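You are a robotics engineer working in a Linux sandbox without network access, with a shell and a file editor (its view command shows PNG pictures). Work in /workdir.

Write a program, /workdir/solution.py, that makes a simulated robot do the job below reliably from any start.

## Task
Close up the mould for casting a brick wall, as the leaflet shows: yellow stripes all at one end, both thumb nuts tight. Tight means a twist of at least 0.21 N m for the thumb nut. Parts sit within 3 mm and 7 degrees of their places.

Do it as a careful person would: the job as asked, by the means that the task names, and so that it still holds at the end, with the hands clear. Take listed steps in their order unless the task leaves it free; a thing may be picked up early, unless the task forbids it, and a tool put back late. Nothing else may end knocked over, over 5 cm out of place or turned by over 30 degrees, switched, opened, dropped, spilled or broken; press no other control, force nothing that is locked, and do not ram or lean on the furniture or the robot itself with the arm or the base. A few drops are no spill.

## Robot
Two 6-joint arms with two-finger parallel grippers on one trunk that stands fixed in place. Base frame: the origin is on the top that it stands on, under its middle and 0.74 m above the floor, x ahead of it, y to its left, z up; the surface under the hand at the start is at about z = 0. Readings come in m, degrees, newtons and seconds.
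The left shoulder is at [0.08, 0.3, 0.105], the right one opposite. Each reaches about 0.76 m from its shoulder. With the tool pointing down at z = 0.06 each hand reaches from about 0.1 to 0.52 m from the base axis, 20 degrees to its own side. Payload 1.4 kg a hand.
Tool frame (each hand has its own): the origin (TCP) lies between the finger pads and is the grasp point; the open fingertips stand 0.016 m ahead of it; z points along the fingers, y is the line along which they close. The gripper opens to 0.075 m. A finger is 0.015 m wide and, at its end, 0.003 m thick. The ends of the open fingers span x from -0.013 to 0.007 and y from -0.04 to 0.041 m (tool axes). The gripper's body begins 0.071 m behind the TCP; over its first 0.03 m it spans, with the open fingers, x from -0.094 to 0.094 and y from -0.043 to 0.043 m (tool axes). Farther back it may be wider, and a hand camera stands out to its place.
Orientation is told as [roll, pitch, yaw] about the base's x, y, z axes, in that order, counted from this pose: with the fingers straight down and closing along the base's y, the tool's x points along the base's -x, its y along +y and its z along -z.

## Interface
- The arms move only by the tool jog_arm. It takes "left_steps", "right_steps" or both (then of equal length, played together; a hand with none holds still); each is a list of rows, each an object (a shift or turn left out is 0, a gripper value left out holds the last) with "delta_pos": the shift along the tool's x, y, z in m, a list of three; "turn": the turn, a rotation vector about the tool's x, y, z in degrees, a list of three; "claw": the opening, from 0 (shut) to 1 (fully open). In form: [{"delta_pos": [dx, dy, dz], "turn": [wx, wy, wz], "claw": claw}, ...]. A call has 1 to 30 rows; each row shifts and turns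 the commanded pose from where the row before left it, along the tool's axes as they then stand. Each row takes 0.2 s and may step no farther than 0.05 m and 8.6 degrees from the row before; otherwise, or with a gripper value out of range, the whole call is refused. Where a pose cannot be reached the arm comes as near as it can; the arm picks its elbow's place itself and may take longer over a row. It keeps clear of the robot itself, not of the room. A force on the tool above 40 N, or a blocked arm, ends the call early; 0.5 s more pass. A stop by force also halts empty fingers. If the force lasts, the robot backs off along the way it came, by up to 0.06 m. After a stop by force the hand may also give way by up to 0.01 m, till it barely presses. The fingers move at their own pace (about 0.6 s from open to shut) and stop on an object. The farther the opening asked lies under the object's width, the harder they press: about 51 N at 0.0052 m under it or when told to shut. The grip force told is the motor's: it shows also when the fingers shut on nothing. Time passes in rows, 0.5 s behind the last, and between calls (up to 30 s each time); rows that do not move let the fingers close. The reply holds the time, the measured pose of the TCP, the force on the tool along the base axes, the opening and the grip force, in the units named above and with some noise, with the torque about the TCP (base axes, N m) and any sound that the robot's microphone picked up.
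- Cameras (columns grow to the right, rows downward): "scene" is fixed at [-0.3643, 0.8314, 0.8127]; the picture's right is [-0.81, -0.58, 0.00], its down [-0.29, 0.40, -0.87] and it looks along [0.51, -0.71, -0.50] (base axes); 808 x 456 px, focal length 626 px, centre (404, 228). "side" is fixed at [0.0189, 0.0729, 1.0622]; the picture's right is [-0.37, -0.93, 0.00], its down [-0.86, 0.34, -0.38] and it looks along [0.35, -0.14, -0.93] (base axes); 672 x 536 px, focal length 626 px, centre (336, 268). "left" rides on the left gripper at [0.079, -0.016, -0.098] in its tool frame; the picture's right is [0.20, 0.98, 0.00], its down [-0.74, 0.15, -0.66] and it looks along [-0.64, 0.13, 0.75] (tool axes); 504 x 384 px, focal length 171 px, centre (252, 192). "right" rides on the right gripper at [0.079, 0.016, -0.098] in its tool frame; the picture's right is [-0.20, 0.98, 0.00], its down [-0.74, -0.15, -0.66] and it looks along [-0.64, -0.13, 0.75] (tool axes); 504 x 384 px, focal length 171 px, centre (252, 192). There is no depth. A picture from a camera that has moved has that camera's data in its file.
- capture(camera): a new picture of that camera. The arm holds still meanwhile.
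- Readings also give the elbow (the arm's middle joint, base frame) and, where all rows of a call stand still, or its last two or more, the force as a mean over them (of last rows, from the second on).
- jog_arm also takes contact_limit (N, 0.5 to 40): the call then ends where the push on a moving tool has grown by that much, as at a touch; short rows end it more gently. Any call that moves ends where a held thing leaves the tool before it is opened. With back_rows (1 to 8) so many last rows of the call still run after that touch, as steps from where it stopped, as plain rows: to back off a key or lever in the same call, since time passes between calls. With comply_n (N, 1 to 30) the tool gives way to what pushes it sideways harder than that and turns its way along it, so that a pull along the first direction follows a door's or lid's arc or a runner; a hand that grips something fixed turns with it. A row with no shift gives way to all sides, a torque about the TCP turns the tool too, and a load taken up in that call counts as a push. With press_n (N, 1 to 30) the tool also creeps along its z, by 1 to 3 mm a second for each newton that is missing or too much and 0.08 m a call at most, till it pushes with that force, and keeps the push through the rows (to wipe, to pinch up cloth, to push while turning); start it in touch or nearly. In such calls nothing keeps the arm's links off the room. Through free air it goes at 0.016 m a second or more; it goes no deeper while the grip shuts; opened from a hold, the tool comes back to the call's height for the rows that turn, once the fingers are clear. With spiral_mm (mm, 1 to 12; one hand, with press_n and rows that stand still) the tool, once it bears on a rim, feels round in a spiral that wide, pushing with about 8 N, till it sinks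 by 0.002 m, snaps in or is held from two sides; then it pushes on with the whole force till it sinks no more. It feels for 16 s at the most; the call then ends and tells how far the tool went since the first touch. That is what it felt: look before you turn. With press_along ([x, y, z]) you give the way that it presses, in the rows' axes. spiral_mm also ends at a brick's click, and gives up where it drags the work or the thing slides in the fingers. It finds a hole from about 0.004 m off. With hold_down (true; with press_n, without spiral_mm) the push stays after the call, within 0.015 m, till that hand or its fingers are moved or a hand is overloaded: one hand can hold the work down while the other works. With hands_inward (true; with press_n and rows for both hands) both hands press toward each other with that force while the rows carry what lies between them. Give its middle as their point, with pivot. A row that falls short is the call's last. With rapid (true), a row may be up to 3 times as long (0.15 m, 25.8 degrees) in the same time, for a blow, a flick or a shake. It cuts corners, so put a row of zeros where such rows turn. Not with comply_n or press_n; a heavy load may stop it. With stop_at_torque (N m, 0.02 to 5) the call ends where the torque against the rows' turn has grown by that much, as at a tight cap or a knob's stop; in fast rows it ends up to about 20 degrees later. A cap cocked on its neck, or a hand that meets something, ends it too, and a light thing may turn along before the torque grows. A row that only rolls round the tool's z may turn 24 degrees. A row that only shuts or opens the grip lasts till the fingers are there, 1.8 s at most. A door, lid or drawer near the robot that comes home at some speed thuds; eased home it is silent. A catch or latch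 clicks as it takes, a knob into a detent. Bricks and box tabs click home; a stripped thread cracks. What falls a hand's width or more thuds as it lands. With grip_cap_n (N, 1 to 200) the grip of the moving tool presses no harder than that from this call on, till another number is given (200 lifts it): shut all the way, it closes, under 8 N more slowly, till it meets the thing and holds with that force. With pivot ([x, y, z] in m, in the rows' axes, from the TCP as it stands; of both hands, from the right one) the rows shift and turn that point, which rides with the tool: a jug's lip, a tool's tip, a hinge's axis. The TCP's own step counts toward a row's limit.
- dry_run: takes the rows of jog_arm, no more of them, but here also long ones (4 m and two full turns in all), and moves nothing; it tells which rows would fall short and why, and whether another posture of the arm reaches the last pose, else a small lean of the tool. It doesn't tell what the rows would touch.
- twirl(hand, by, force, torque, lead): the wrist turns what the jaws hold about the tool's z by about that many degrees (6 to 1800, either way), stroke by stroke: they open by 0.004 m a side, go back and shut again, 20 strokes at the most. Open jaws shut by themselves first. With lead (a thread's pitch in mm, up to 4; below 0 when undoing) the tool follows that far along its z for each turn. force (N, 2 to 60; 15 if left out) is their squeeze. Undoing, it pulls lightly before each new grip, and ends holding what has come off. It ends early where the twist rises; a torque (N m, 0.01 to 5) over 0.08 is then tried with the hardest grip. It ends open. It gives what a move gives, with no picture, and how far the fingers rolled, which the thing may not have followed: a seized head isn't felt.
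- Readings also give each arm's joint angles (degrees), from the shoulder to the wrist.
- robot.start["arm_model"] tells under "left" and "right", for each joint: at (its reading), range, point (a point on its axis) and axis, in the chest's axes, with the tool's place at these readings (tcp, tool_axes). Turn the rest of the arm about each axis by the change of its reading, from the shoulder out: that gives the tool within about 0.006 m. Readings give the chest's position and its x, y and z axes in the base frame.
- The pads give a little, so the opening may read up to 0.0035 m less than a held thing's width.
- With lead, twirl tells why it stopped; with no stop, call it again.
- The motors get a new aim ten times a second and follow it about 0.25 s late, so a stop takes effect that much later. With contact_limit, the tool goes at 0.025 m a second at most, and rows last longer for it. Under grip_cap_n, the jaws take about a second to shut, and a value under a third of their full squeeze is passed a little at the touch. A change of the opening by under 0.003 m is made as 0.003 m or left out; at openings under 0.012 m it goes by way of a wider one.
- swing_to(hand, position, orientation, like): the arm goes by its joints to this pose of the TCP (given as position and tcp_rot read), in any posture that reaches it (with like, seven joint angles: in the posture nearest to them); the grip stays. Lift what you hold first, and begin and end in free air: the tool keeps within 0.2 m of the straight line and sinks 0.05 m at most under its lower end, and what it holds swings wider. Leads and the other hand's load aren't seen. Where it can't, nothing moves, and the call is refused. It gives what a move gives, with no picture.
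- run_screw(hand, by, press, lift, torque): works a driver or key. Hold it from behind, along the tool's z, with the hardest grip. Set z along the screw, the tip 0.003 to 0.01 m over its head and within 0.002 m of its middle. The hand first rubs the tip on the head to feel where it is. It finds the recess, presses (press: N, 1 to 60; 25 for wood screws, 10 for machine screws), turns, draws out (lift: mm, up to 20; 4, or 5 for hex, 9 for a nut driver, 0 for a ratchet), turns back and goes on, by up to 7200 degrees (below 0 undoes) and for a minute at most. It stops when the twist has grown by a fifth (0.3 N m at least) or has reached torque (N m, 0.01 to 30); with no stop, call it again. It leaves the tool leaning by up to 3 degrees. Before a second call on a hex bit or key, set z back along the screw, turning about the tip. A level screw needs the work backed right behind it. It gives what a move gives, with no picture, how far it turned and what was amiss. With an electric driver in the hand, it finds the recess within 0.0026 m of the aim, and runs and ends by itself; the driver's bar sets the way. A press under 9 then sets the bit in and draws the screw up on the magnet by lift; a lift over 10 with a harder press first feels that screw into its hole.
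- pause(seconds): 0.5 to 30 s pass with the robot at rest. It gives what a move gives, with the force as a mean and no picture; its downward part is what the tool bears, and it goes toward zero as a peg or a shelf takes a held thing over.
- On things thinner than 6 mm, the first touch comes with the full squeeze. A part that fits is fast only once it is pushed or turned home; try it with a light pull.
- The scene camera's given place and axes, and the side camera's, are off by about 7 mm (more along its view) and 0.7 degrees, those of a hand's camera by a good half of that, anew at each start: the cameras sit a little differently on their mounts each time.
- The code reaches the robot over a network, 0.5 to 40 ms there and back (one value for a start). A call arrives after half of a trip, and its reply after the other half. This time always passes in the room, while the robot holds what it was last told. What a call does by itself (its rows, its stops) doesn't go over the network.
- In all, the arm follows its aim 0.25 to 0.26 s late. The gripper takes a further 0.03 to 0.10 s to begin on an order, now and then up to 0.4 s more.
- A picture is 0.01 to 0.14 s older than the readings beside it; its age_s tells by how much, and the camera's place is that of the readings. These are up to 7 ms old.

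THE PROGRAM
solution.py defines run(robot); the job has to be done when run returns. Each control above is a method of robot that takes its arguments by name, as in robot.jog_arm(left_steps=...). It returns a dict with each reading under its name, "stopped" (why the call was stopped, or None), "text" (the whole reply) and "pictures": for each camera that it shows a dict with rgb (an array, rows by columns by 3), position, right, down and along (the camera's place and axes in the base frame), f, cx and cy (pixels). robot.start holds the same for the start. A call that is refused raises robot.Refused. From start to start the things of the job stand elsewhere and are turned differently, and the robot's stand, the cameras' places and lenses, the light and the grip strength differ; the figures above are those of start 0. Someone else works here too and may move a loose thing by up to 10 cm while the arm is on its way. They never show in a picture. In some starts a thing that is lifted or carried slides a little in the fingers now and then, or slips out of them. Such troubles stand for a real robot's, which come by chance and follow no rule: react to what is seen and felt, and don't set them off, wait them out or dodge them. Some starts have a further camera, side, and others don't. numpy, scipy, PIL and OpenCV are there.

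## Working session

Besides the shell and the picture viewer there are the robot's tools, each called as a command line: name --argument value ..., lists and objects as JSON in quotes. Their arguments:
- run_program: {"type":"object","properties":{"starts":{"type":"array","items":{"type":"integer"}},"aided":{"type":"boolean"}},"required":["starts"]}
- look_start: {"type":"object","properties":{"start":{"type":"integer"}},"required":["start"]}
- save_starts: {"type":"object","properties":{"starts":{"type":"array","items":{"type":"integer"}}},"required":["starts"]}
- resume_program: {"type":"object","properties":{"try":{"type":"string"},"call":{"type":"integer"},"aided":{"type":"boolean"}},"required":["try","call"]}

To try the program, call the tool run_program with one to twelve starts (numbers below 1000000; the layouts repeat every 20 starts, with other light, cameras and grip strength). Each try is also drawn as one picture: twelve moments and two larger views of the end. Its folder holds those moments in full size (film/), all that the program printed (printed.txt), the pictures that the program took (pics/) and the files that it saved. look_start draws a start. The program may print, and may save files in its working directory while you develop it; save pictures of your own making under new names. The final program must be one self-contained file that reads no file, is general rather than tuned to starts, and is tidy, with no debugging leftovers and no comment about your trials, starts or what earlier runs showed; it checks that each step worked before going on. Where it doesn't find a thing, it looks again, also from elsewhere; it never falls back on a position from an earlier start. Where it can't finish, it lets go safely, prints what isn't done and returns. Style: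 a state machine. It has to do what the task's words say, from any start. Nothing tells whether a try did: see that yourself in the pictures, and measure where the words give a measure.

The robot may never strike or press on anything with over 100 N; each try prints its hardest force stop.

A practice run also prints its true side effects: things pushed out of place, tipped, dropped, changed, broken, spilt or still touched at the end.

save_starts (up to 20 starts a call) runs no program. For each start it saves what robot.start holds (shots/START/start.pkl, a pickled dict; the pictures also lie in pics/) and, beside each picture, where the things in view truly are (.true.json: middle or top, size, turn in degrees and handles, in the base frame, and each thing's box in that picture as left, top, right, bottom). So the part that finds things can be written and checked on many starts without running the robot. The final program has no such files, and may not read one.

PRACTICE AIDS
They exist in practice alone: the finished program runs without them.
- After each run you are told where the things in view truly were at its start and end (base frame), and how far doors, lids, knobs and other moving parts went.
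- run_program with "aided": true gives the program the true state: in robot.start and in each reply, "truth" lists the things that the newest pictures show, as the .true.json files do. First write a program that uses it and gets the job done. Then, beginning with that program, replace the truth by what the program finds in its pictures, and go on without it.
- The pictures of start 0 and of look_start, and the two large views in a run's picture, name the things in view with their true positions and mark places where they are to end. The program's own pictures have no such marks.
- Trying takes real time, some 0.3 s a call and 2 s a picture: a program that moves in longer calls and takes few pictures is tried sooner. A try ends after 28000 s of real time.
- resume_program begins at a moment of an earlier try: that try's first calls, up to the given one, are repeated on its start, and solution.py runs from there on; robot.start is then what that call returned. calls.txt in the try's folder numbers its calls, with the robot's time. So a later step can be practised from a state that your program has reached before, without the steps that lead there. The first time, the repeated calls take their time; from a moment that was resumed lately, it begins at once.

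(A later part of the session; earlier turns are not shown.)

```bash
cd /workdir && cat src/a_geometry.py src/b_shapes.py
```

```text
import itertools
from dataclasses import dataclass, field
from functools import cached_property, lru_cache

import cv2
import numpy as np
from numpy.linalg import inv as inverse
from scipy.sparse.csgraph import dijkstra
from scipy.spatial import cKDTree
from scipy.spatial.transform import Rotation

MM = 0.001
DEG = np.pi / 180
UP = np.array([0.0, 0.0, 1.0])


# ---------------------------------------------------------------------------
# Rigid motions. All helpers take single poses or stacks of them.
# ---------------------------------------------------------------------------

def shift(x=0.0, y=0.0, z=0.0):
    x, y, z = np.broadcast_arrays(x, y, z)
    pose = np.tile(np.eye(4), x.shape + (1, 1))
    pose[..., :3, 3] = np.stack([x, y, z], -1)
    return pose


def turn(axis, angle):
    """A turn about the x (0), y (1) or z (2) axis."""
    angle = np.asarray(angle, float)
    i, j = (axis + 1) % 3, (axis + 2) % 3
    pose = np.tile(np.eye(4), angle.shape + (1, 1))
    pose[..., i, i] = pose[..., j, j] = np.cos(angle)
    pose[..., j, i] = np.sin(angle)
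    pose[..., i, j] = -np.sin(angle)
    return pose


def flat(x, y, yaw=0.0, z=0.0):
    return shift(x, y, z) @ turn(2, yaw)


def motion(step):
    """The pose given by a shift and a rotation vector."""
    step = np.asarray(step, float)
    pose = shift(step[..., 0], step[..., 1], step[..., 2])
    pose[..., :3, :3] = Rotation.from_rotvec(step[..., 3:]).as_matrix()
    return pose


def step_of(pose):
    return np.concatenate([pose[..., :3, 3], Rotation.from_matrix(pose[..., :3, :3]).as_rotvec()], -1)


def carry(pose, points):
    return np.asarray(points) @ np.swapaxes(pose[..., :3, :3], -1, -2) + pose[..., None, :3, 3]


def between(start, end, shares):
    return start @ motion(np.multiply.outer(shares, step_of(inverse(start) @ end)))


def yaw_of(pose):
    return np.arctan2(pose[..., 1, 0], pose[..., 0, 0])


def tilt_of(pose):
    return np.arccos(np.clip(pose[..., 2, 2], -1, 1))


def wrap(angle, period=2 * np.pi):
    return (angle + period / 2) % period - period / 2


def norm(vectors):
    return np.linalg.norm(vectors, axis=-1)


def unit(vectors):
    return vectors / np.maximum(norm(vectors), 1e-12)[..., None]


def in_batches(function, items, size=150):
    """The function's rows for all the items, worked out a few at a time to spare memory."""
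    return np.concatenate([function(batch) for batch in np.array_split(items, len(items) // size + 1)])


def spaced(start, end, gap):
    start, end = np.asarray(start, float), np.asarray(end, float)
    return np.linspace(start, end, int(np.ceil(np.linalg.norm(end - start) / gap)) + 1)


def square_of_shifts(reach, gap):
    steps = spaced(-reach, reach, gap)
    return np.array(list(itertools.product(steps, steps, [0])))


def cube_of_shifts(reach, count):
    return np.array(list(itertools.product(np.linspace(-reach, reach, count), repeat=3)))


def about(point, pose):
    """The same turn and shift, made about a point instead of the origin."""
    return shift(*point) @ pose @ shift(*-point)


# ---------------------------------------------------------------------------
# Arm kinematics. Joint angles are signed as on the right arm.
# ---------------------------------------------------------------------------

POINT_DOWN = np.diag([-1.0, 1.0, -1.0, 1.0])
SHOULDER = {"left": np.array([0.06, 0.3, 0.105]), "right": np.array([0.06, -0.3, 0.105])}
SHOULDER_OUT, UPPER_ARM, FOREARM, WRIST = 0.02, 0.264, 0.2522, 0.074
ELBOW_ZERO = -13.76 * DEG
WRIST_IN_TOOL = np.array([-0.044, 0.0, -0.1663])
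JOINT_RANGE = np.array([[-148, 148], [-88, 118], [2, 175], [-88, 88], [2, 178], [-118, 118]]) * DEG
FULL_OPENING = 0.075
FINGERTIP = 0.016


def link_frames(side, joints):
    """The frames after each of the six joints, and last the tool's."""
    q = np.moveaxis(np.asarray(joints), -1, 0)
    turret = shift(*SHOULDER[side]) @ turn(2, q[0])
    upper = turret @ shift(SHOULDER_OUT) @ turn(1, q[1])
    fore = upper @ shift(z=UPPER_ARM) @ turn(1, q[2] + ELBOW_ZERO)
    wrist = fore @ shift(z=FOREARM) @ turn(1, q[3] - ELBOW_ZERO)
    swivel = wrist @ shift(z=WRIST) @ turn(0, q[4] - np.pi / 2)
    roll = swivel @ turn(2, q[5])
    return turret, upper, fore, wrist, swivel, roll, roll @ shift(*-WRIST_IN_TOOL)


def tool_pose(side, joints):
    return link_frames(side, joints)[-1]


def joints_for(side, pose):
    """The joint angles for a tool pose; NaN where the arm is too short."""
    wrist = pose[..., :3, 3] + pose[..., :3, :3] @ WRIST_IN_TOOL - SHOULDER[side]
    heading = np.arctan2(wrist[..., 1], wrist[..., 0])
    local = turn(2, -heading) @ pose
    swivel = -np.arcsin(np.clip(local[..., 1, 2], -1, 1))
    pitch = np.arctan2(local[..., 0, 2], local[..., 2, 2]) % (2 * np.pi)
    roll = yaw_of(turn(0, -swivel) @ turn(1, -pitch) @ local)
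    out = norm(wrist[..., :2]) - SHOULDER_OUT - WRIST * np.sin(pitch)
    up = wrist[..., 2] - WRIST * np.cos(pitch)
    cosine = (out ** 2 + up ** 2 - UPPER_ARM ** 2 - FOREARM ** 2) / (2 * UPPER_ARM * FOREARM)
    bend = np.arccos(np.where(np.abs(cosine) <= 1, cosine, np.nan))
    lift = np.arctan2(out, up) - np.arctan2(FOREARM * np.sin(bend), UPPER_ARM + FOREARM * cosine)
    elbow = bend - ELBOW_ZERO
    return np.stack([heading, lift, elbow, pitch - lift - elbow, swivel + np.pi / 2, roll], -1)


def joint_room(joints):
    """How far the nearest joint is from its stop or from a stretched elbow."""
    room = np.minimum(joints - JOINT_RANGE[:, 0], JOINT_RANGE[:, 1] - joints).min(-1)
    room = np.minimum(room, joints[..., 2] + ELBOW_ZERO - 10 * DEG)
    return np.nan_to_num(room, nan=-1.0)


def read_pose(reply, side):
    pose = shift(*reply[side + "_position"])
    pose[:3, :3] = Rotation.from_euler("xyz", reply[side + "_tcp_rot"], degrees=True).as_matrix()
    return pose @ POINT_DOWN
from a_geometry import *


# ---------------------------------------------------------------------------
# Shapes of the parts. Sizes are given in mm from the middle of a part's foot;
# the yellow stripe lies at the -x end.
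# ---------------------------------------------------------------------------

def oblong(length, width, z, x=0, y=0):
    corners = np.array([[1, 1, 0], [-1, 1, 0], [-1, -1, 0], [1, -1, 0]]) * [length / 2, width / 2, 0]
    return (corners + [x, y, z]) * MM


def circle(diameter, z, x=0, y=0, sides=24):
    angle = np.arange(sides) * 2 * np.pi / sides
    return (np.stack([np.cos(angle), np.sin(angle), 0 * angle], -1) * diameter / 2 + [x, y, z]) * MM


class Solid:
    """A convex solid between two level outlines."""

    def __init__(self, low, high, rims=(True, True)):
        self.low, self.high, self.rims = low, high, rims
        self.corners = np.vstack([low, high])
        self.round = len(low) > 4
        self.sides = unit(np.cross(np.roll(low, -1, 0) - low, high - low))
        self.normals = np.vstack([self.sides, -UP, UP])
        self.offsets = (self.normals * np.vstack([low, low[0], high[0]])).sum(1)
        self.middle = (self.corners.max(0) + self.corners.min(0)) / 2
        self.half = (self.corners.max(0) - self.corners.min(0)) / 2

    def edges(self):
        """Each edge's ends, the normals beside it, and whether it shows only as an outline."""
        for i, side in enumerate(self.sides):
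            yield self.low[i], self.high[i], side, self.sides[i - 1], self.round
            for ring, cap, sharp in zip((self.low, self.high), (-UP, UP), self.rims):
                if sharp:
                    yield ring[i], ring[(i + 1) % len(ring)], side, cap, False

    def hides(self, eye, points, margin=0.0):
        """Whether the solid, grown by the margin, stands between the eye and each point."""
        start = self.normals @ eye - self.offsets - margin
        rate = (points - eye) @ self.normals.T
        crossing = -start / np.where(np.abs(rate) < 1e-12, 1e-12, rate)
        enter = np.where(rate < 0, crossing, 0).max(-1)
        leave = np.where(rate >= 0, crossing, 1).min(-1)
        return enter < np.minimum(leave, 1)


def block(length, width, bottom, top, x=0, y=0, **more):
    return Solid(oblong(length, width, bottom, x, y), oblong(length, width, top, x, y), **more)


def drum(lower, upper, bottom, top, x=0, y=0, **more):
    return Solid(circle(lower, bottom, x, y), circle(upper, top, x, y), **more)


@dataclass(eq=False)
class Kind:
    """One kind of part.

    lines are holes and marks in upward faces, period is the turn after which
    it looks the same (0 if round), and grip is the fingertips' height on it.
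    """
    name: str
    colour: str
    count: int
    solids: list
    lines: list = field(default_factory=list)
    period: float = 2 * np.pi
    grip: float = 0.0
    stripe: float = 0.0
    rest: float = 0.0
    screens: list = None
    topples: bool = False
    soft: bool = False
    two_ended: bool = False

    def __post_init__(self):
        self.screens = self.screens or self.solids
        self.corners = np.vstack([solid.corners for solid in self.solids])
        self.size = np.ptp(self.corners, axis=0)
        self.middle = UP * self.size[2] / 2
        self.radius = norm(self.corners - self.middle).max()
        self.large = bool(self.radius > 0.05)
        edges = [edge for solid in self.solids for edge in solid.edges()]
        edges += [(a, b, UP, UP, False) for line in self.lines for a, b in zip(line, np.roll(line, -1, 0))]
        rows = []
        for a, b, one, other, outline_only in edges:
            stops = spaced(a, b, 3 * MM if self.large else 1.5 * MM)
            rows += [np.r_[point, unit(b - a), one, other, outline_only] for point in (stops[1:] + stops[:-1]) / 2]
        self.edges = np.array(rows)


def core(name, colour, count, outline, period):
    body = Solid(outline(0, 0), outline(0, 22), rims=(True, False))
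    return Kind(name, colour, count, [body, Solid(outline(0, 22), outline(4, 25))],
                period=period, grip=12 * MM, topples=True)


STUDS = (-96, 96)
WINDOWS, DOORWAY, VENT_HOLE = ((-36, 4), (20, 4)), (-8, -3), (43, 6)
GATE, AIR_HOLES = (-58, 0), ((60, -14), (60, 14))


def core_holes(z):
    return [oblong(17.2, 17.2, z, *WINDOWS[0]), oblong(17.2, 17.2, z, *WINDOWS[1]),
            oblong(17.2, 29.2, z, *DOORWAY), circle(14.2, z, *VENT_HOLE)]


BASE = Kind("base", "steel", 1, [block(236, 84, 0, 12)] + [drum(8, 8, 12, 80, x, rims=(False, False)) for x in STUDS],
            [oblong(8, 80, 12, -112)], stripe=-112 * MM)
LOWER = Kind("lower mould half", "pink", 1, [block(150, 56, 0, 18)], [oblong(132, 42, 18)] + core_holes(12),
             grip=5 * MM, stripe=-70 * MM, soft=True,
             screens=[block(150, 56, 0, 12)] + [block(150, 7, 12, 18, 0, y) for y in (-24.5, 24.5)]
             + [block(9, 56, 12, 18, x) for x in (-70.5, 70.5)])
UPPER = Kind("upper mould half", "blue", 1, [block(150, 56, 0, 16)],
             core_holes(16) + [circle(5.6, 16, *at) for at in (GATE, *AIR_HOLES)],
             grip=4 * MM, stripe=-70.5 * MM, soft=True)
PLATE = Kind("clamp plate", "wood", 1, [block(224, 54, 0, 10)],
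             [circle(9.2, 10, x) for x in STUDS] + [circle(10.4, 10, *GATE)] + [circle(8.6, 10, *at) for at in AIR_HOLES],
             grip=2 * MM, stripe=-108 * MM, rest=10 * MM)
WINDOW = core("window core", "white", 2, lambda less, z: oblong(16 - less, 16 - less, z), np.pi / 2)
DOOR = core("door core", "green", 1, lambda less, z: oblong(16 - less, 28 - less, z), np.pi)
VENT = core("vent core", "orange", 1, lambda less, z: circle(13 - less, z), 0)
COLLAR = Kind("collar", "black", 2, [drum(22, 22, 0, 10)], [circle(9.2, 10)], period=0, grip=2 * MM,
              topples=True, two_ended=True)
NUT = Kind("thumb nut", "brass", 2, [drum(29.5, 29.5, 4, 15), drum(16, 16, 0, 4, rims=(True, False))],
           [circle(8.2, 15)], period=0, grip=2.5 * MM, topples=True)
RISER = Kind("air riser", "mint", 2, [drum(12, 12, 9.5, 38), drum(7.4, 7.4, 0, 9.5, rims=(True, False))],
             [circle(6.6, 38)], period=0, grip=21 * MM, topples=True)
CUP = Kind("pouring cup", "red", 1, [drum(28, 28, 23, 36, rims=(False, True)), drum(14, 28, 9.5, 23, rims=(False, False)),
                                     drum(9, 9, 0, 9.5, rims=(True, False))], [circle(25, 36)],
           period=0, grip=22 * MM, topples=True)
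RACK = Kind("rack", "wood", 1, [block(139, 32, 0, 14)], period=np.pi)
RESTS = Kind("plate rests", "wood", 1, [block(14, 76, 0, 10, x) for x in (-80, 80)] + [block(146, 8, 0, 4)])
LEAFLET = Kind("leaflet", "paper", 1, [Solid(oblong(2, 420, 0), oblong(2, 420, 262, 145))])
KINDS = (BASE, LOWER, UPPER, PLATE, WINDOW, DOOR, VENT, COLLAR, NUT, RISER, CUP)


@dataclass(eq=False)
class Thing:
    """A part and its pose; askew if it is not known to rest flat on something."""
    kind: Kind
    pose: np.ndarray
    askew: bool = field(default=False, kw_only=True)

    @property
    def middle(self):
        return self.pose[:3, :3] @ self.kind.middle + self.pose[:3, 3]

    @property
    def corners(self):
        return carry(self.pose, self.kind.corners)

    @property
    def foot(self):
        """The point under its middle at the height of its lowest corner."""
        return np.r_[self.middle[:2], self.corners[:, 2].min()]


@dataclass(eq=False)
class Hold(Thing):
    """A thing in the tool's frame: as last seen, as it was gripped, and how the fingers squash it."""
    gripped: np.ndarray
    squash: np.ndarray
    width: float


# ---------------------------------------------------------------------------
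# Shapes of the robot and of the room, for keeping clear of them.
# ---------------------------------------------------------------------------

# Slices through a finger: z, back edge, front edge and thickness in the tool's frame.
FINGER = np.array([[16, -5, 6, 3], [0, -15, 7, 8], [-20, -29, 9, 13], [-40, -46, 11, 20],
                   [-58, -94, 12, 26], [-71, -94, 12, 26]]) * MM


def beads(start, end, radius, gap=1.0):
    """Balls along a line, as rows of x, y, z and radius."""
    centres = spaced(start, end, radius * gap)
    return np.c_[centres, np.full(len(centres), radius)]


def finger_beads():
    rows, z = [], FINGERTIP - 1.5 * MM
    while z > FINGER[-1, 0]:
        back, front, thickness = (np.interp(-z, -FINGER[:, 0], FINGER[:, k]) for k in (1, 2, 3))
        radius = thickness / 2
        rows.append(beads([back + radius * 0.8, radius, z], [front - radius * 0.8, radius, z], radius, 1.8))
        z -= max(radius * 1.3, 3 * MM)
    return np.vstack(rows)


FINGER_BEADS = finger_beads()
HAND_BEADS = np.vstack([beads([-0.078, y, -0.088], [-0.006, y, -0.088], 0.019) for y in (-0.03, 0, 0.03)]
                       + [beads([-0.044, 0, -0.11], [-0.044, 0, -0.17], 0.035),
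                          beads([0, 0, -0.125], [0.07, 0, -0.125], 0.016)])
LINK_BEADS = {1: beads([0, 0, 0.14], [0, 0, UPPER_ARM - 0.05], 0.04),
              2: np.vstack([[0, 0, 0, 0.055], beads([0, 0, 0.05], [0, 0, FOREARM], 0.038)]),
              3: np.vstack([beads([0, 0, 0], [0, 0, WRIST], 0.038), beads([-0.068, 0, WRIST], [0, 0, WRIST], 0.042)])}


def hand_beads(side, opening):
    fingers = FINGER_BEADS + [0, opening / 2, 0, 0]
    camera = [0.088, 0.016 if side == "right" else -0.016, -0.107, 0.022]
    return np.vstack([fingers, fingers * [1, -1, 1, 1], HAND_BEADS, camera])


def part_beads(kind):
    rows = []
    for solid in kind.solids:
        radius = solid.half.min()
        room = np.maximum(solid.half - radius * (1 if solid.round else 0.8), 0)
        axes = [spaced(-reach, reach, radius * 1.2) for reach in room]
        centres = np.stack(np.meshgrid(*axes), -1).reshape(-1, 3)
        if solid.round:
            centres[:, :2] = unit(centres[:, :2]) * np.minimum(norm(centres[:, :2]), room[0])[:, None]
        rows.append(np.c_[centres + solid.middle, np.full(len(centres), radius)])
    return np.vstack(rows)


def moved_beads(pose, balls):
    centres = carry(pose, balls[..., :3])
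    return np.concatenate([centres, np.broadcast_to(balls[..., 3:], centres.shape[:-1] + (1,))], -1)


def hand_screens(opening):
    """What the hand hides from its own camera, as solids in the tool's frame."""
    solids = [block(110, 112, -200, -69, -42)]
    for sign in (-1, 1):
        slices = [oblong(front - back, thickness, z, (front + back) / 2, sign * (opening / MM + thickness) / 2)
                  for z, back, front, thickness in FINGER[:5] / MM + [0, 0, 0, 1]]
        slices.append(slices[-1] - UP * 0.013)
        solids += [Solid(low, high) for high, low in zip(slices, slices[1:])]
    return solids


@dataclass(eq=False)
class Obstacle:
    """A box whose upright edges are rounded; half is its half size without the rounding."""
    pose: np.ndarray
    half: np.ndarray
    rounding: float = 0.0

    def distance(self, points):
        outside = np.abs((points - self.pose[:3, 3]) @ self.pose[:3, :3]) - self.half
        across = norm(np.maximum(outside[..., :2], 0)) - self.rounding
        return np.hypot(np.maximum(across, 0), np.maximum(outside[..., 2], 0))


def box(low, high, pose=np.eye(4)):
    low, high = np.array(low), np.array(high)
    return Obstacle(pose @ shift(*(low + high) / 2), (high - low) / 2)


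def column(x, y, bottom, top, radius, pose=np.eye(4)):
    return Obstacle(pose @ shift(x, y, (bottom + top) / 2), UP * (top - bottom) / 2, radius)


def obstacles_of(thing):
    if thing.kind is LEAFLET:
        return [box([-0.003, -0.213, 0], [0.03, 0.213, 0.303], thing.pose @ LEAFLET_LEAN)]
    return [Obstacle(thing.pose @ shift(*solid.middle), solid.half * (UP if solid.round else 1),
                     solid.half[0] * solid.round) for solid in thing.kind.screens]


STAND_BEADS = np.vstack([beads([0, 0, 0], [0, 0, 0.6], 0.045)]
                        + [beads([x, y, 0], [x, y, 0.2], 0.055) for x, y, _ in SHOULDER.values()]
                        + [beads([x, y - 0.07, -0.02], [x, y + 0.07, -0.02], 0.042, 0.5) for x, y, _ in SHOULDER.values()])


def robot_stand(stand, foot_height):
    obstacles = [column(0, 0, 0, 0.05, 0.052, stand), column(0, 0, 0, 0.8, 0.04, stand)]
    for x, y, _ in SHOULDER.values():
        obstacles += [box([x - 0.037, y - 0.104, 0], [x + 0.037, y + 0.104, foot_height], stand),
                      column(x, y, 0, 0.14, 0.055, stand)]
    return obstacles


# What the robot itself keeps its hands out of, going by its own readings.
GUARDED_STAND = robot_stand(np.eye(4), 0.054)
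UPPER_ARM_SHAPE = [column(-0.005, 0, -0.04, UPPER_ARM, 0.036)]


# The world's origin is the near left crossing of the grid on the brown work mat.
GRID = 0.05
GRID_SPAN = np.array([[0, -12], [6, 0]]) * GRID
ANY_SPAN = np.array([[-9, -9], [9, 9]])
MAT_SPAN = np.array([[-0.015, -0.625], [0.315, 0.015]])
WORK_SPAN = np.array([[-0.28, -0.65], [0.40, 0.08]])
LEAFLET_PLACE, LEAFLET_LEAN = shift(0.3, -0.3), turn(1, 29 * DEG)
ROOM = [box([-1, -0.9, -1], [1, -0.665, 1]),
        box([0.1, 0.065, 0], [0.3, 0.6, 0.055]),
        box([0, 0.07, 0], [0.11, 0.6, 0.085]),
        box([0, 0.07, 0], [0.03, 0.7, 0.3], shift(0.31) @ LEAFLET_LEAN)]
ANY_LEAFLET = box([0, -0.6, 0], [0.1, 0.0, 0.3], shift(0.26) @ LEAFLET_LEAN)
ANY_PART, ANY_LOOSE_PART = (box([-0.3, -0.7, 0], [0.45, 0.6, height]) for height in (0.082, 0.03))
```

```bash
cd /workdir && cat src/d_arm.py src/e_planning.py src/g_grasps.py
```

```text
from c_views import *


# ---------------------------------------------------------------------------
# One arm: moving it, and learning from its pictures where it truly is.
# ---------------------------------------------------------------------------

class Trouble(Exception):
    """A step went wrong; the state machine decides what to try next."""


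class Dropped(Trouble):
    """The load has left the fingers."""


# What is learnt about an arm, and how large each error is likely to be.
FOOT, FOOT_TILT, ZEROS, SAG, CAMERA = slice(0, 3), slice(3, 5), slice(5, 11), slice(11, 15), slice(15, 21)
ERROR_SIZES = np.r_[0.03, 0.03, 0.004, np.array([0.4, 1.2, 1, 0.7, 0.7, 2.5, 2, 2.5, 0.05, 0.05, 0.2, 0.2]) * DEG,
                    0.004, 0.003, 0.005, [0.4 * DEG] * 3]
USUAL_SAG = np.array([0.04, 0.0, 0.4, 1.15]) * DEG
USUAL_GRAIN = 1.0
CAMERA_DOUBT = np.r_[[0.7 * MM] * 3, [0.2 * DEG] * 3]


def gravity_torques(side, joints):
    """What the arm's own weight puts on its second to fifth joint."""
    frames = link_frames(side, joints)
    at = [frame[..., :3, 3] for frame in frames]
    ahead = frames[-1][..., :3, 2]
    weights = [(12.8, (at[1] + at[2]) / 2), (9.8, (at[2] + at[3]) / 2), (4.4, at[4]),
               (3.9, at[4] + 0.02 * ahead), (5.9, at[4] + 0.09 * ahead)]
    return np.stack([sum(weight * (np.cross(UP, centre - at[joint]) * frames[joint][..., :3, axis]).sum(-1)
                         for weight, centre in weights[joint - 1:])
                     for joint, axis in ((1, 1), (2, 1), (3, 1), (4, 0))], -1)


def eased(count):
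    """Shares of a way, for rows that start and end gently."""
    ramp = np.minimum(np.minimum(np.arange(1, count + 1), np.arange(count, 0, -1)) - 0.4, 2.0)
    return np.cumsum(ramp) / ramp.sum()


class Arm:
    def __init__(self, robot, side):
        self.robot, self.side, self.reply = robot, side, robot.start
        self.aim = self.reading
        self.claw = min(self.width / FULL_OPENING, 1.0)
        self.lens = robot.start["pictures"][side]
        self.told_mount = inverse(self.reading) @ camera_pose(self.lens)
        self.stand = np.eye(4)
        self.errors = np.zeros(len(ERROR_SIZES))
        self.sightings = []
        self.calibrated = False
        self.mat_colour = None
        self.shots = 0
        self.correction = np.eye(4)
        self.held = None

    @property
    def reading(self):
        return read_pose(self.reply, self.side)

    @property
    def width(self):
        return self.reply[self.side + "_grip_width"]

    @property
    def force(self):
        return np.array(self.reply.get(self.side + "_mean force", self.reply[self.side + "_force"]))

    @property
    def torque(self):
        return np.array(self.reply[self.side + "_wrist_torque"])

    @property
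    def joints(self):
        return self.true_joints(joints_for(self.side, self.reading), self.errors)

    @property
    def pose(self):
        return self.correction @ self.frames(self.joints)[-1]

    @property
    def load(self):
        """The held thing in the world."""
        return Thing(self.held.kind, self.pose @ self.held.pose)

    @property
    def mount(self):
        return self.told_mount @ motion(self.errors[CAMERA])

    @property
    def shoulder(self):
        return carry(self.root(self.errors), [SHOULDER[self.side]])[0]

    def root(self, errors):
        return self.stand @ about(SHOULDER[self.side] * [1, 1, 0], motion(np.r_[errors[FOOT], errors[FOOT_TILT], 0]))

    def true_joints(self, joints, errors):
        joints = joints + errors[ZEROS]
        joints[..., 1:5] += (USUAL_SAG + errors[SAG]) * gravity_torques(self.side, joints)
        return joints

    def told_joints(self, joints):
        return 2 * joints - self.true_joints(joints - self.errors[ZEROS], self.errors) - self.errors[ZEROS]

    def frames(self, joints):
        root = self.root(self.errors)
        return [root @ frame for frame in link_frames(self.side, joints)]

    def joints_at(self, pose):
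        return joints_for(self.side, inverse(self.root(self.errors)) @ pose)

    def room(self, joints):
        return joint_room(joints - self.errors[ZEROS])

    def told_pose(self, pose):
        joints = self.joints_at(inverse(self.correction) @ pose)
        if self.room(joints).min() < -1 * DEG:
            raise Trouble(f"the {self.side} arm cannot reach that far")
        return tool_pose(self.side, self.told_joints(joints))

    def beads(self, joints, opening, load=None):
        """Balls that fill the arm, and the load (a thing in the tool's frame) if there is one."""
        frames, hand = self.frames(joints), hand_beads(self.side, opening)
        if load:
            hand = np.vstack([hand, moved_beads(load.pose, part_beads(load.kind))])
        return np.concatenate([moved_beads(frames[-1], hand)]
                              + [moved_beads(frames[link], balls) for link, balls in LINK_BEADS.items()], -2)

    def play(self, poses, opening=None, pressing=False, **options):
        """Send told poses as rows. Unless pressing, the next rows start from where the tool came to rest."""
        if opening is not None:
            self.claw = float(np.clip(opening / FULL_OPENING, 0, 1))
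        for first in range(0, len(poses), 30):
            chain = np.array([self.aim, *poses[first:first + 30]])
            rows = [{"delta_pos": step[:3].tolist(), "turn": (step[3:] / DEG).tolist(), "claw": self.claw}
                    for step in step_of(inverse(chain[:-1]) @ chain[1:])]
            self.reply = self.robot.jog_arm(**{self.side + "_steps": rows}, **options)
            self.aim = chain[-1] if pressing and not self.reply["stopped"] else self.reading
            if self.held and self.width < self.held.width - 4 * MM:
                raise Dropped(f"the {self.held.kind.name} slipped out of the {self.side} hand")
            if self.reply["stopped"]:
                break
        return self.reply["stopped"]

    def follow(self, way):
        """Move through true joint angles, slowing down at each."""
        self.correction = np.eye(4)
        calls = [[]]
        for start, end in zip(way, way[1:]):
            told = self.told_joints(np.linspace(start, end, 200))
            poses = tool_pose(self.side, told)
            steps = step_of(inverse(poses[:-1]) @ poses[1:])
            rows = np.r_[0, np.cumsum(np.maximum(norm(steps[:, :3]) / 0.035, norm(steps[:, 3:]) / (7.5 * DEG)))]
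            legs = int(rows[-1] // 27) + 1
            for leg in range(legs):
                marks = (leg + eased(int(np.ceil(rows[-1] / legs)) + 2)) * rows[-1] / legs
                if len(calls[-1]) + len(marks) > 30:
                    calls.append([])
                calls[-1] += list(tool_pose(self.side, np.stack([np.interp(marks, rows, angle) for angle in told.T], -1)))
        for poses in calls:
            if self.play(poses, pressing=poses is not calls[-1]):
                raise Trouble(f"the {self.side} arm was stopped on its way: {self.reply['stopped']}")

    def slide(self, pose, stride=0.012, **options):
        """Move in a straight line to a true pose."""
        end = self.told_pose(pose)
        step = step_of(inverse(self.aim) @ end)
        count = int(max(norm(step[:3]) / stride, norm(step[3:]) / (5 * DEG))) + 2
        return self.play(between(self.aim, end, eased(count)), **options)

    def set_fingers(self, opening, **options):
        return self.play([self.aim] * 3, opening, **options)

    def photograph(self):
        """A picture; from a grainy camera the mean of several."""
        shots = [self.robot.capture(camera=self.side)["pictures"][self.side] for _ in range(self.shots or 2)]
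        frames = np.float32([shot["rgb"] for shot in shots])
        if not self.shots:
            grain = cv2.GaussianBlur((frames[0] - frames[1] * frames[0].mean() / frames[1].mean()).mean(-1), (0, 0), 1).std()
            self.shots = int(np.clip(np.round((grain / USUAL_GRAIN) ** 2), 1, 4))
            print("grain", self.side, grain, self.shots)  # dbg
        return dict(shots[-1], rgb=frames.mean(0))

    def look(self):
        picture = self.photograph()
        told = joints_for(self.side, camera_pose(picture) @ inverse(self.told_mount))
        view = View(picture, self.camera_at(told, self.errors))
        view.add_hand(self.mount, self.width, 2 if self.calibrated else 8)
        view.arm, view.told, view.mat_colour = self, told, self.mat_colour
        self.place(view)
        if self.calibrated:
            self.correction = view.pose @ inverse(self.camera_at(told, self.errors))
        return view

    def place(self, view):
        """Work out where the picture was taken, and remember it where the grid leaves no doubt."""
        view.pose = self.camera_at(view.told, self.errors)
        if len(view.lines[0]) < 40:
            return
        if self.calibrated:
            fixed = fit_to_grid(view, CAMERA_DOUBT, GRID_SPAN, (2, 1.5, 1, 0.7, 0.5, 0.4))
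        else:
            square_up(view)
            fixed = fit_to_grid(view, 40 * CAMERA_DOUBT, ANY_SPAN, (3, 2, 1, 0.7, 0.5, 0.4, 0.4))
        if fixed and not self.held and len(self.sightings) < 40:
            self.sightings.append((view.told, view.pose))

    def camera_at(self, told, errors):
        tool = tool_pose(self.side, self.true_joints(told, errors))
        return self.root(errors) @ tool @ self.told_mount @ motion(errors[CAMERA])

    def calibrate(self):
        """Fit the arm's errors to the camera poses that the grid gave; return each pose's misfit."""
        told, seen = map(np.array, zip(*self.sightings))

        def misfit(errors):
            model = self.camera_at(told, errors)
            gap = (model - seen)[:, :3, 3]
            gap[:, :2] = wrap(gap[:, :2], GRID)
            return np.c_[gap, step_of(model @ inverse(seen))[:, 3:]] / CAMERA_DOUBT

        for scale in (100, 30, 10, 5, 3, 3):
            error = misfit(self.errors)
            slope = np.stack([(misfit(self.errors + probe) - error).ravel() * 1e4
                              for probe in np.diag(ERROR_SIZES) * 1e-4], -1)
            weighted = slope.T * np.repeat(1 / (1 + np.mean(error ** 2, 1) / scale ** 2) ** 2, 6)
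            step = np.linalg.solve(weighted @ slope + np.eye(len(self.errors)),
                                   -weighted @ error.ravel() - self.errors / ERROR_SIZES)
            self.errors = self.errors + step * ERROR_SIZES
        return np.sqrt(np.mean(misfit(self.errors) ** 2, 1))
from d_arm import *


# ---------------------------------------------------------------------------
# Finding free ways and places to look from.
# ---------------------------------------------------------------------------

WAY_MARGIN, WAY_HEIGHT = 0.016, 0.042
LINK_COUNT = sum(len(balls) for balls in LINK_BEADS.values())
JOINT_COST = np.array([1.0, 1.0, 1.0, 0.5, 0.5, 0.25])


def clearance(balls, obstacles, limit=0.04, floor=0.0):
    """For each set of balls its least distance to the obstacles and to the table, up to the limit."""
    sets = balls.reshape(-1, *balls.shape[-2:])
    least = np.minimum((sets[..., 2] - sets[..., 3]).min(1) - floor, limit)
    for first in range(0, sets.shape[1], 32):
        centres, radii = sets[:, first:first + 32, :3], sets[:, first:first + 32, 3]
        middle = centres.mean(1)
        reach = (norm(centres - middle[:, None]) + radii).max(1)
        for obstacle in obstacles:
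            near = np.flatnonzero(obstacle.distance(middle) - reach < least)
            if len(near):
                least[near] = np.minimum(least[near], (obstacle.distance(centres[near]) - radii[near]).min(1))
    return least.reshape(balls.shape[:-2])


def arm_clearance(arm, joints, balls, obstacles, limit=0.04):
    """The clearance of balls on the arm from the obstacles, and of the hand from the robot's own body."""
    true, told = arm.frames(joints), link_frames(arm.side, arm.told_joints(joints))
    hand = moved_beads(inverse(true[-1]), balls[..., :-LINK_COUNT, :])
    own = [clearance(moved_beads(inverse(frames[1]) @ frames[-1], hand), UPPER_ARM_SHAPE, limit, -1) for frames in (true, told)]
    own.append(clearance(moved_beads(told[-1], hand), GUARDED_STAND, limit, -1))
    return np.min([*own, clearance(balls, obstacles, limit)], 0)


def hand_poses(arm, spots, lean=0.0, roll=0.0, side_lean=0.0):
    """Tool poses at the spots, leaning outward and sideways from straight down and rolled from the arm's heading."""
    heading = np.arctan2(*(spots - arm.shoulder)[..., 1::-1].T)
    return (flat(spots[..., 0], spots[..., 1], heading, spots[..., 2]) @ turn(1, -lean) @ turn(0, side_lean)
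            @ POINT_DOWN @ turn(2, roll))


def high_poses(arm, count, random):
    """Joint angles that put the hand somewhere over the table."""
    heading, out = random.uniform(-2.2, 2.2, count), random.uniform(0.12, 0.55, count)
    spots = np.c_[arm.shoulder[:2] + out[:, None] * np.c_[np.cos(heading), np.sin(heading)],
                  random.uniform(0.06, 0.24, count)]
    angles = random.uniform([-20, -115, -22], [50, 115, 22], (count, 3)) * DEG
    joints = arm.joints_at(hand_poses(arm, spots, *angles.T))
    return joints[arm.room(joints) > 4 * DEG]


def shortest_chain(nodes, passable):
    """The shortest chain of nodes from the first to the second whose links are all passable, or None."""
    costs = norm((nodes[:, None] - nodes) * JOINT_COST)
    costs = costs + 0.1 * costs ** 2 + 0.1
    passed = set()
    for _ in range(150):
        lengths, before = dijkstra(costs, indices=1, return_predecessors=True)
        if np.isinf(lengths[0]):
            break
        chain = [0]
        while chain[-1] != 1:
            chain.append(before[chain[-1]])
        for a, b in zip(chain, chain[1:]):
            if (a, b) not in passed and not passable(spaced(nodes[a], nodes[b], 2 * DEG)).all():
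                costs[a, b] = costs[b, a] = np.inf
                break
            passed.add((a, b))
        else:
            return nodes[chain]
    return None


def free_way(arm, goal, obstacles, random):
    """Joint angles to pass through on a free way to the goal, or None. Only near its ends may it be tight or low."""
    ends = np.array([arm.joints, goal])
    end_tools, end_balls = arm.frames(ends)[-1], arm.beads(ends, arm.width, arm.held)
    end_room, end_height = arm_clearance(arm, ends, end_balls, obstacles), clearance(end_balls, [], 1)

    def free(joints):
        from_ends = norm(arm.frames(joints)[-1][:, None, :3, 3] - end_tools[:, :3, 3])
        room = np.minimum((end_room - 0.3 * np.abs(end_room) - MM + 0.08 * from_ends).min(1), WAY_MARGIN)
        height = np.minimum((end_height - 3 * MM + 0.2 * from_ends).min(1), WAY_HEIGHT)
        balls = arm.beads(joints, arm.width, arm.held)
        return (arm_clearance(arm, joints, balls, obstacles, WAY_MARGIN) >= room) & (clearance(balls, [], 1) >= height)

    above = [arm.joints_at(shift(z=height) @ end_tools) for height in (0.02, 0.045, 0.07, 0.1)]
    above += [ends - [0, lift * DEG, 0, 0, 0, 0] for lift in (5, 12, 22)]
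    near_ends = np.repeat(ends, 80, 0) + random.normal(0, 1, (160, 6)) * np.array([7, 12, 10, 12, 5, 12]) * DEG
    along = ends[0] + random.random((160, 1)) * (goal - ends[0]) + random.normal([0, -0.3, 0, 0, 0, 0], 0.25, (160, 6))
    nodes = ends
    for more in (above, [near_ends, along, high_poses(arm, 400, random)]):
        more = np.vstack(more)
        more = more[arm.room(more) > DEG]
        nodes = np.vstack([nodes, more[in_batches(free, more)]]) if len(more) else nodes
        way = shortest_chain(nodes, free)
        if way is not None:
            return way
    return None


def sharpness(arm, joints, spots):
    """How many pixels a millimetre at each spot would get from each posture; 0 if it is out of view or too near."""
    view = View(arm.lens, arm.mount)
    view.add_hand(arm.mount, arm.width, 10)
    view.free[:12] = view.free[:, :12] = view.free[:, -12:] = 0
    tools = arm.frames(joints)[-1]
    pixels, depth = view.project(carry(inverse(tools), spots))
    to_eye = (tools @ arm.mount)[:, None, :3, 3] - spots
    sharp = view.focal * MM / norm(to_eye) * np.sqrt(np.maximum(unit(to_eye)[..., 2], 0))
    return sharp * view.shows(pixels) * (norm(to_eye) > 0.11)
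from f_finding import *


# ---------------------------------------------------------------------------
# Choosing how to hold a part, so that it can be both taken and put down.
# ---------------------------------------------------------------------------

TIP_CORNERS = np.array([[x, 0, FINGERTIP] for x in FINGER[0, 1:3]])
TIP_COUNT = int((FINGER_BEADS[:, 2] > -0.015).sum())
TIP_FLOOR = 1.5 * MM
TAKING_GAP, LEAVING_GAP, BACK_OFF = 7 * MM, 3.5 * MM, 0.042


@dataclass
class Grasp:
    """The tool's pose in the part's frame, and the part's width between the fingers."""
    pose: np.ndarray
    width: float
    cost: float

    def opening(self, gap):
        return min(self.width + 2 * gap, FULL_OPENING)


def grasps_of(kind):
    large = kind.large
    covered = min(kind.size[2] - kind.grip, 0.014)
    azimuths = {np.pi: (0, np.pi / 2), 2 * np.pi: (0, np.pi)}.get(kind.period, (0,))
    leans = np.arange(-37.5, 38, 7.5) if large else np.arange(-82.5, 83, 7.5)
    grasps = []
    for azimuth, lean, along in itertools.product(azimuths, leans * DEG, (0, -0.02, 0.02, -0.04, 0.04)[:5 if large else 1]):
        pose = flat(along, 0, azimuth, kind.grip + covered / 2) @ turn(1, lean) @ POINT_DOWN
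        pose = pose @ shift(MM, 0, covered / 2 - FINGERTIP)
        pose[2, 3] += max(kind.grip - 3 * MM * (kind.grip > 0.01) - carry(pose, TIP_CORNERS)[:, 2].min(), 0)
        grasps.append(Grasp(pose, np.ptp(kind.corners @ pose[:3, 1]), (lean / 0.5) ** 2 + (along / 0.03) ** 2))
    return grasps


def end_over_end(kind, pose):
    return pose @ about(kind.middle, turn(0, np.pi))


def alike(kind, pose):
    """The poses in which the thing looks just as it does in this one."""
    poses = pose @ turn(2, np.arange(0, 2 * np.pi - 1e-6, kind.period or 10 * DEG))
    if kind.two_ended and pose[2, 2] < 0.7:
        poses = np.concatenate([poses, end_over_end(kind, poses)])
    return poses


def above_floor(tools, opening, floor):
    """The tool poses, raised where the open fingertips would come too near the floor."""
    low = carry(tools, TIP_CORNERS)[..., 2].min(-1) - np.abs(tools[..., 2, 1]) * (opening / 2 + FINGER[0, 3])
    return shift(z=np.maximum(floor + TIP_FLOOR - low, 0)) @ tools


def backed_off(tools, distance=BACK_OFF):
    return shift(*np.moveaxis(unit(UP - tools[..., :3, 2]) * distance, -1, 0)) @ tools


def stance_costs(arm, stops, opening, obstacles):
    """How awkward it is for the hand to pass through each column of tool poses; inf where it cannot."""
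    joints = arm.joints_at(stops)
    room = arm.room(joints).min(0)
    costs = np.full(len(room), np.inf)
    able = (room > 2.5 * DEG) & (np.abs(stops[0, :, 2, 1]) < 0.55)
    if able.any():
        joints = joints[:, able]
        balls = arm.beads(joints, opening)
        tips = np.r_[:TIP_COUNT, len(FINGER_BEADS):len(FINGER_BEADS) + TIP_COUNT]
        at_tips = clearance(balls[..., tips, :] + [0, 0, 4 * MM, 0], obstacles, 6 * MM).min(0)
        elsewhere = arm_clearance(arm, joints, np.delete(balls, tips, -2), obstacles, 0.025).min(0)
        cost = (3 * (1 - at_tips / (6 * MM)) ** 2 + 4 * (1 - elsewhere / 0.025) ** 4
                + np.maximum(1 - room[able] / (15 * DEG), 0) ** 2 + 0.2 * (joints[0, :, 5] / 2) ** 2)
        costs[able] = np.where((at_tips > 1.5 * MM) & (elsewhere > 3 * MM), cost, np.inf)
    return costs


def best_stances(arm, grasps, thing, obstacles, gap, rise=None, shallow=False):
    """For each grasp the least cost of holding the thing where it is, and the tool's pose for that.

    With a rise the hand also has to come straight down from that height.
    If shallow, the fingertips reach only just below the thing's middle.
    """
    openings = np.round([grasp.opening(gap) for grasp in grasps], 4)
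    tools = alike(thing.kind, thing.pose)[:, None] @ np.array([grasp.pose for grasp in grasps])
    floor = thing.foot[2]
    tools = above_floor(tools, openings, floor + shallow * min(thing.middle[2] - floor - 2 * MM, 6 * MM))
    costs, slant = np.full(tools.shape[:2], np.inf), np.abs(tools[..., 2, 1])
    for opening in np.unique(openings):
        chosen = (slant < slant.min(0) + 0.08) & (openings == opening)
        stops = [backed_off(tools[chosen], distance) for distance in (0, BACK_OFF / 2, BACK_OFF)]
        if rise:
            stops += [shift(z=height) @ tools[chosen] for height in (rise / 2, rise)]
        costs[chosen] = in_batches(lambda some: stance_costs(arm, some.swapaxes(0, 1), opening, obstacles), np.stack(stops, 1), 60)
    costs += 10 * slant ** 2
    best = costs.argmin(0), np.arange(len(grasps))
    return costs[best], tools[best]
```

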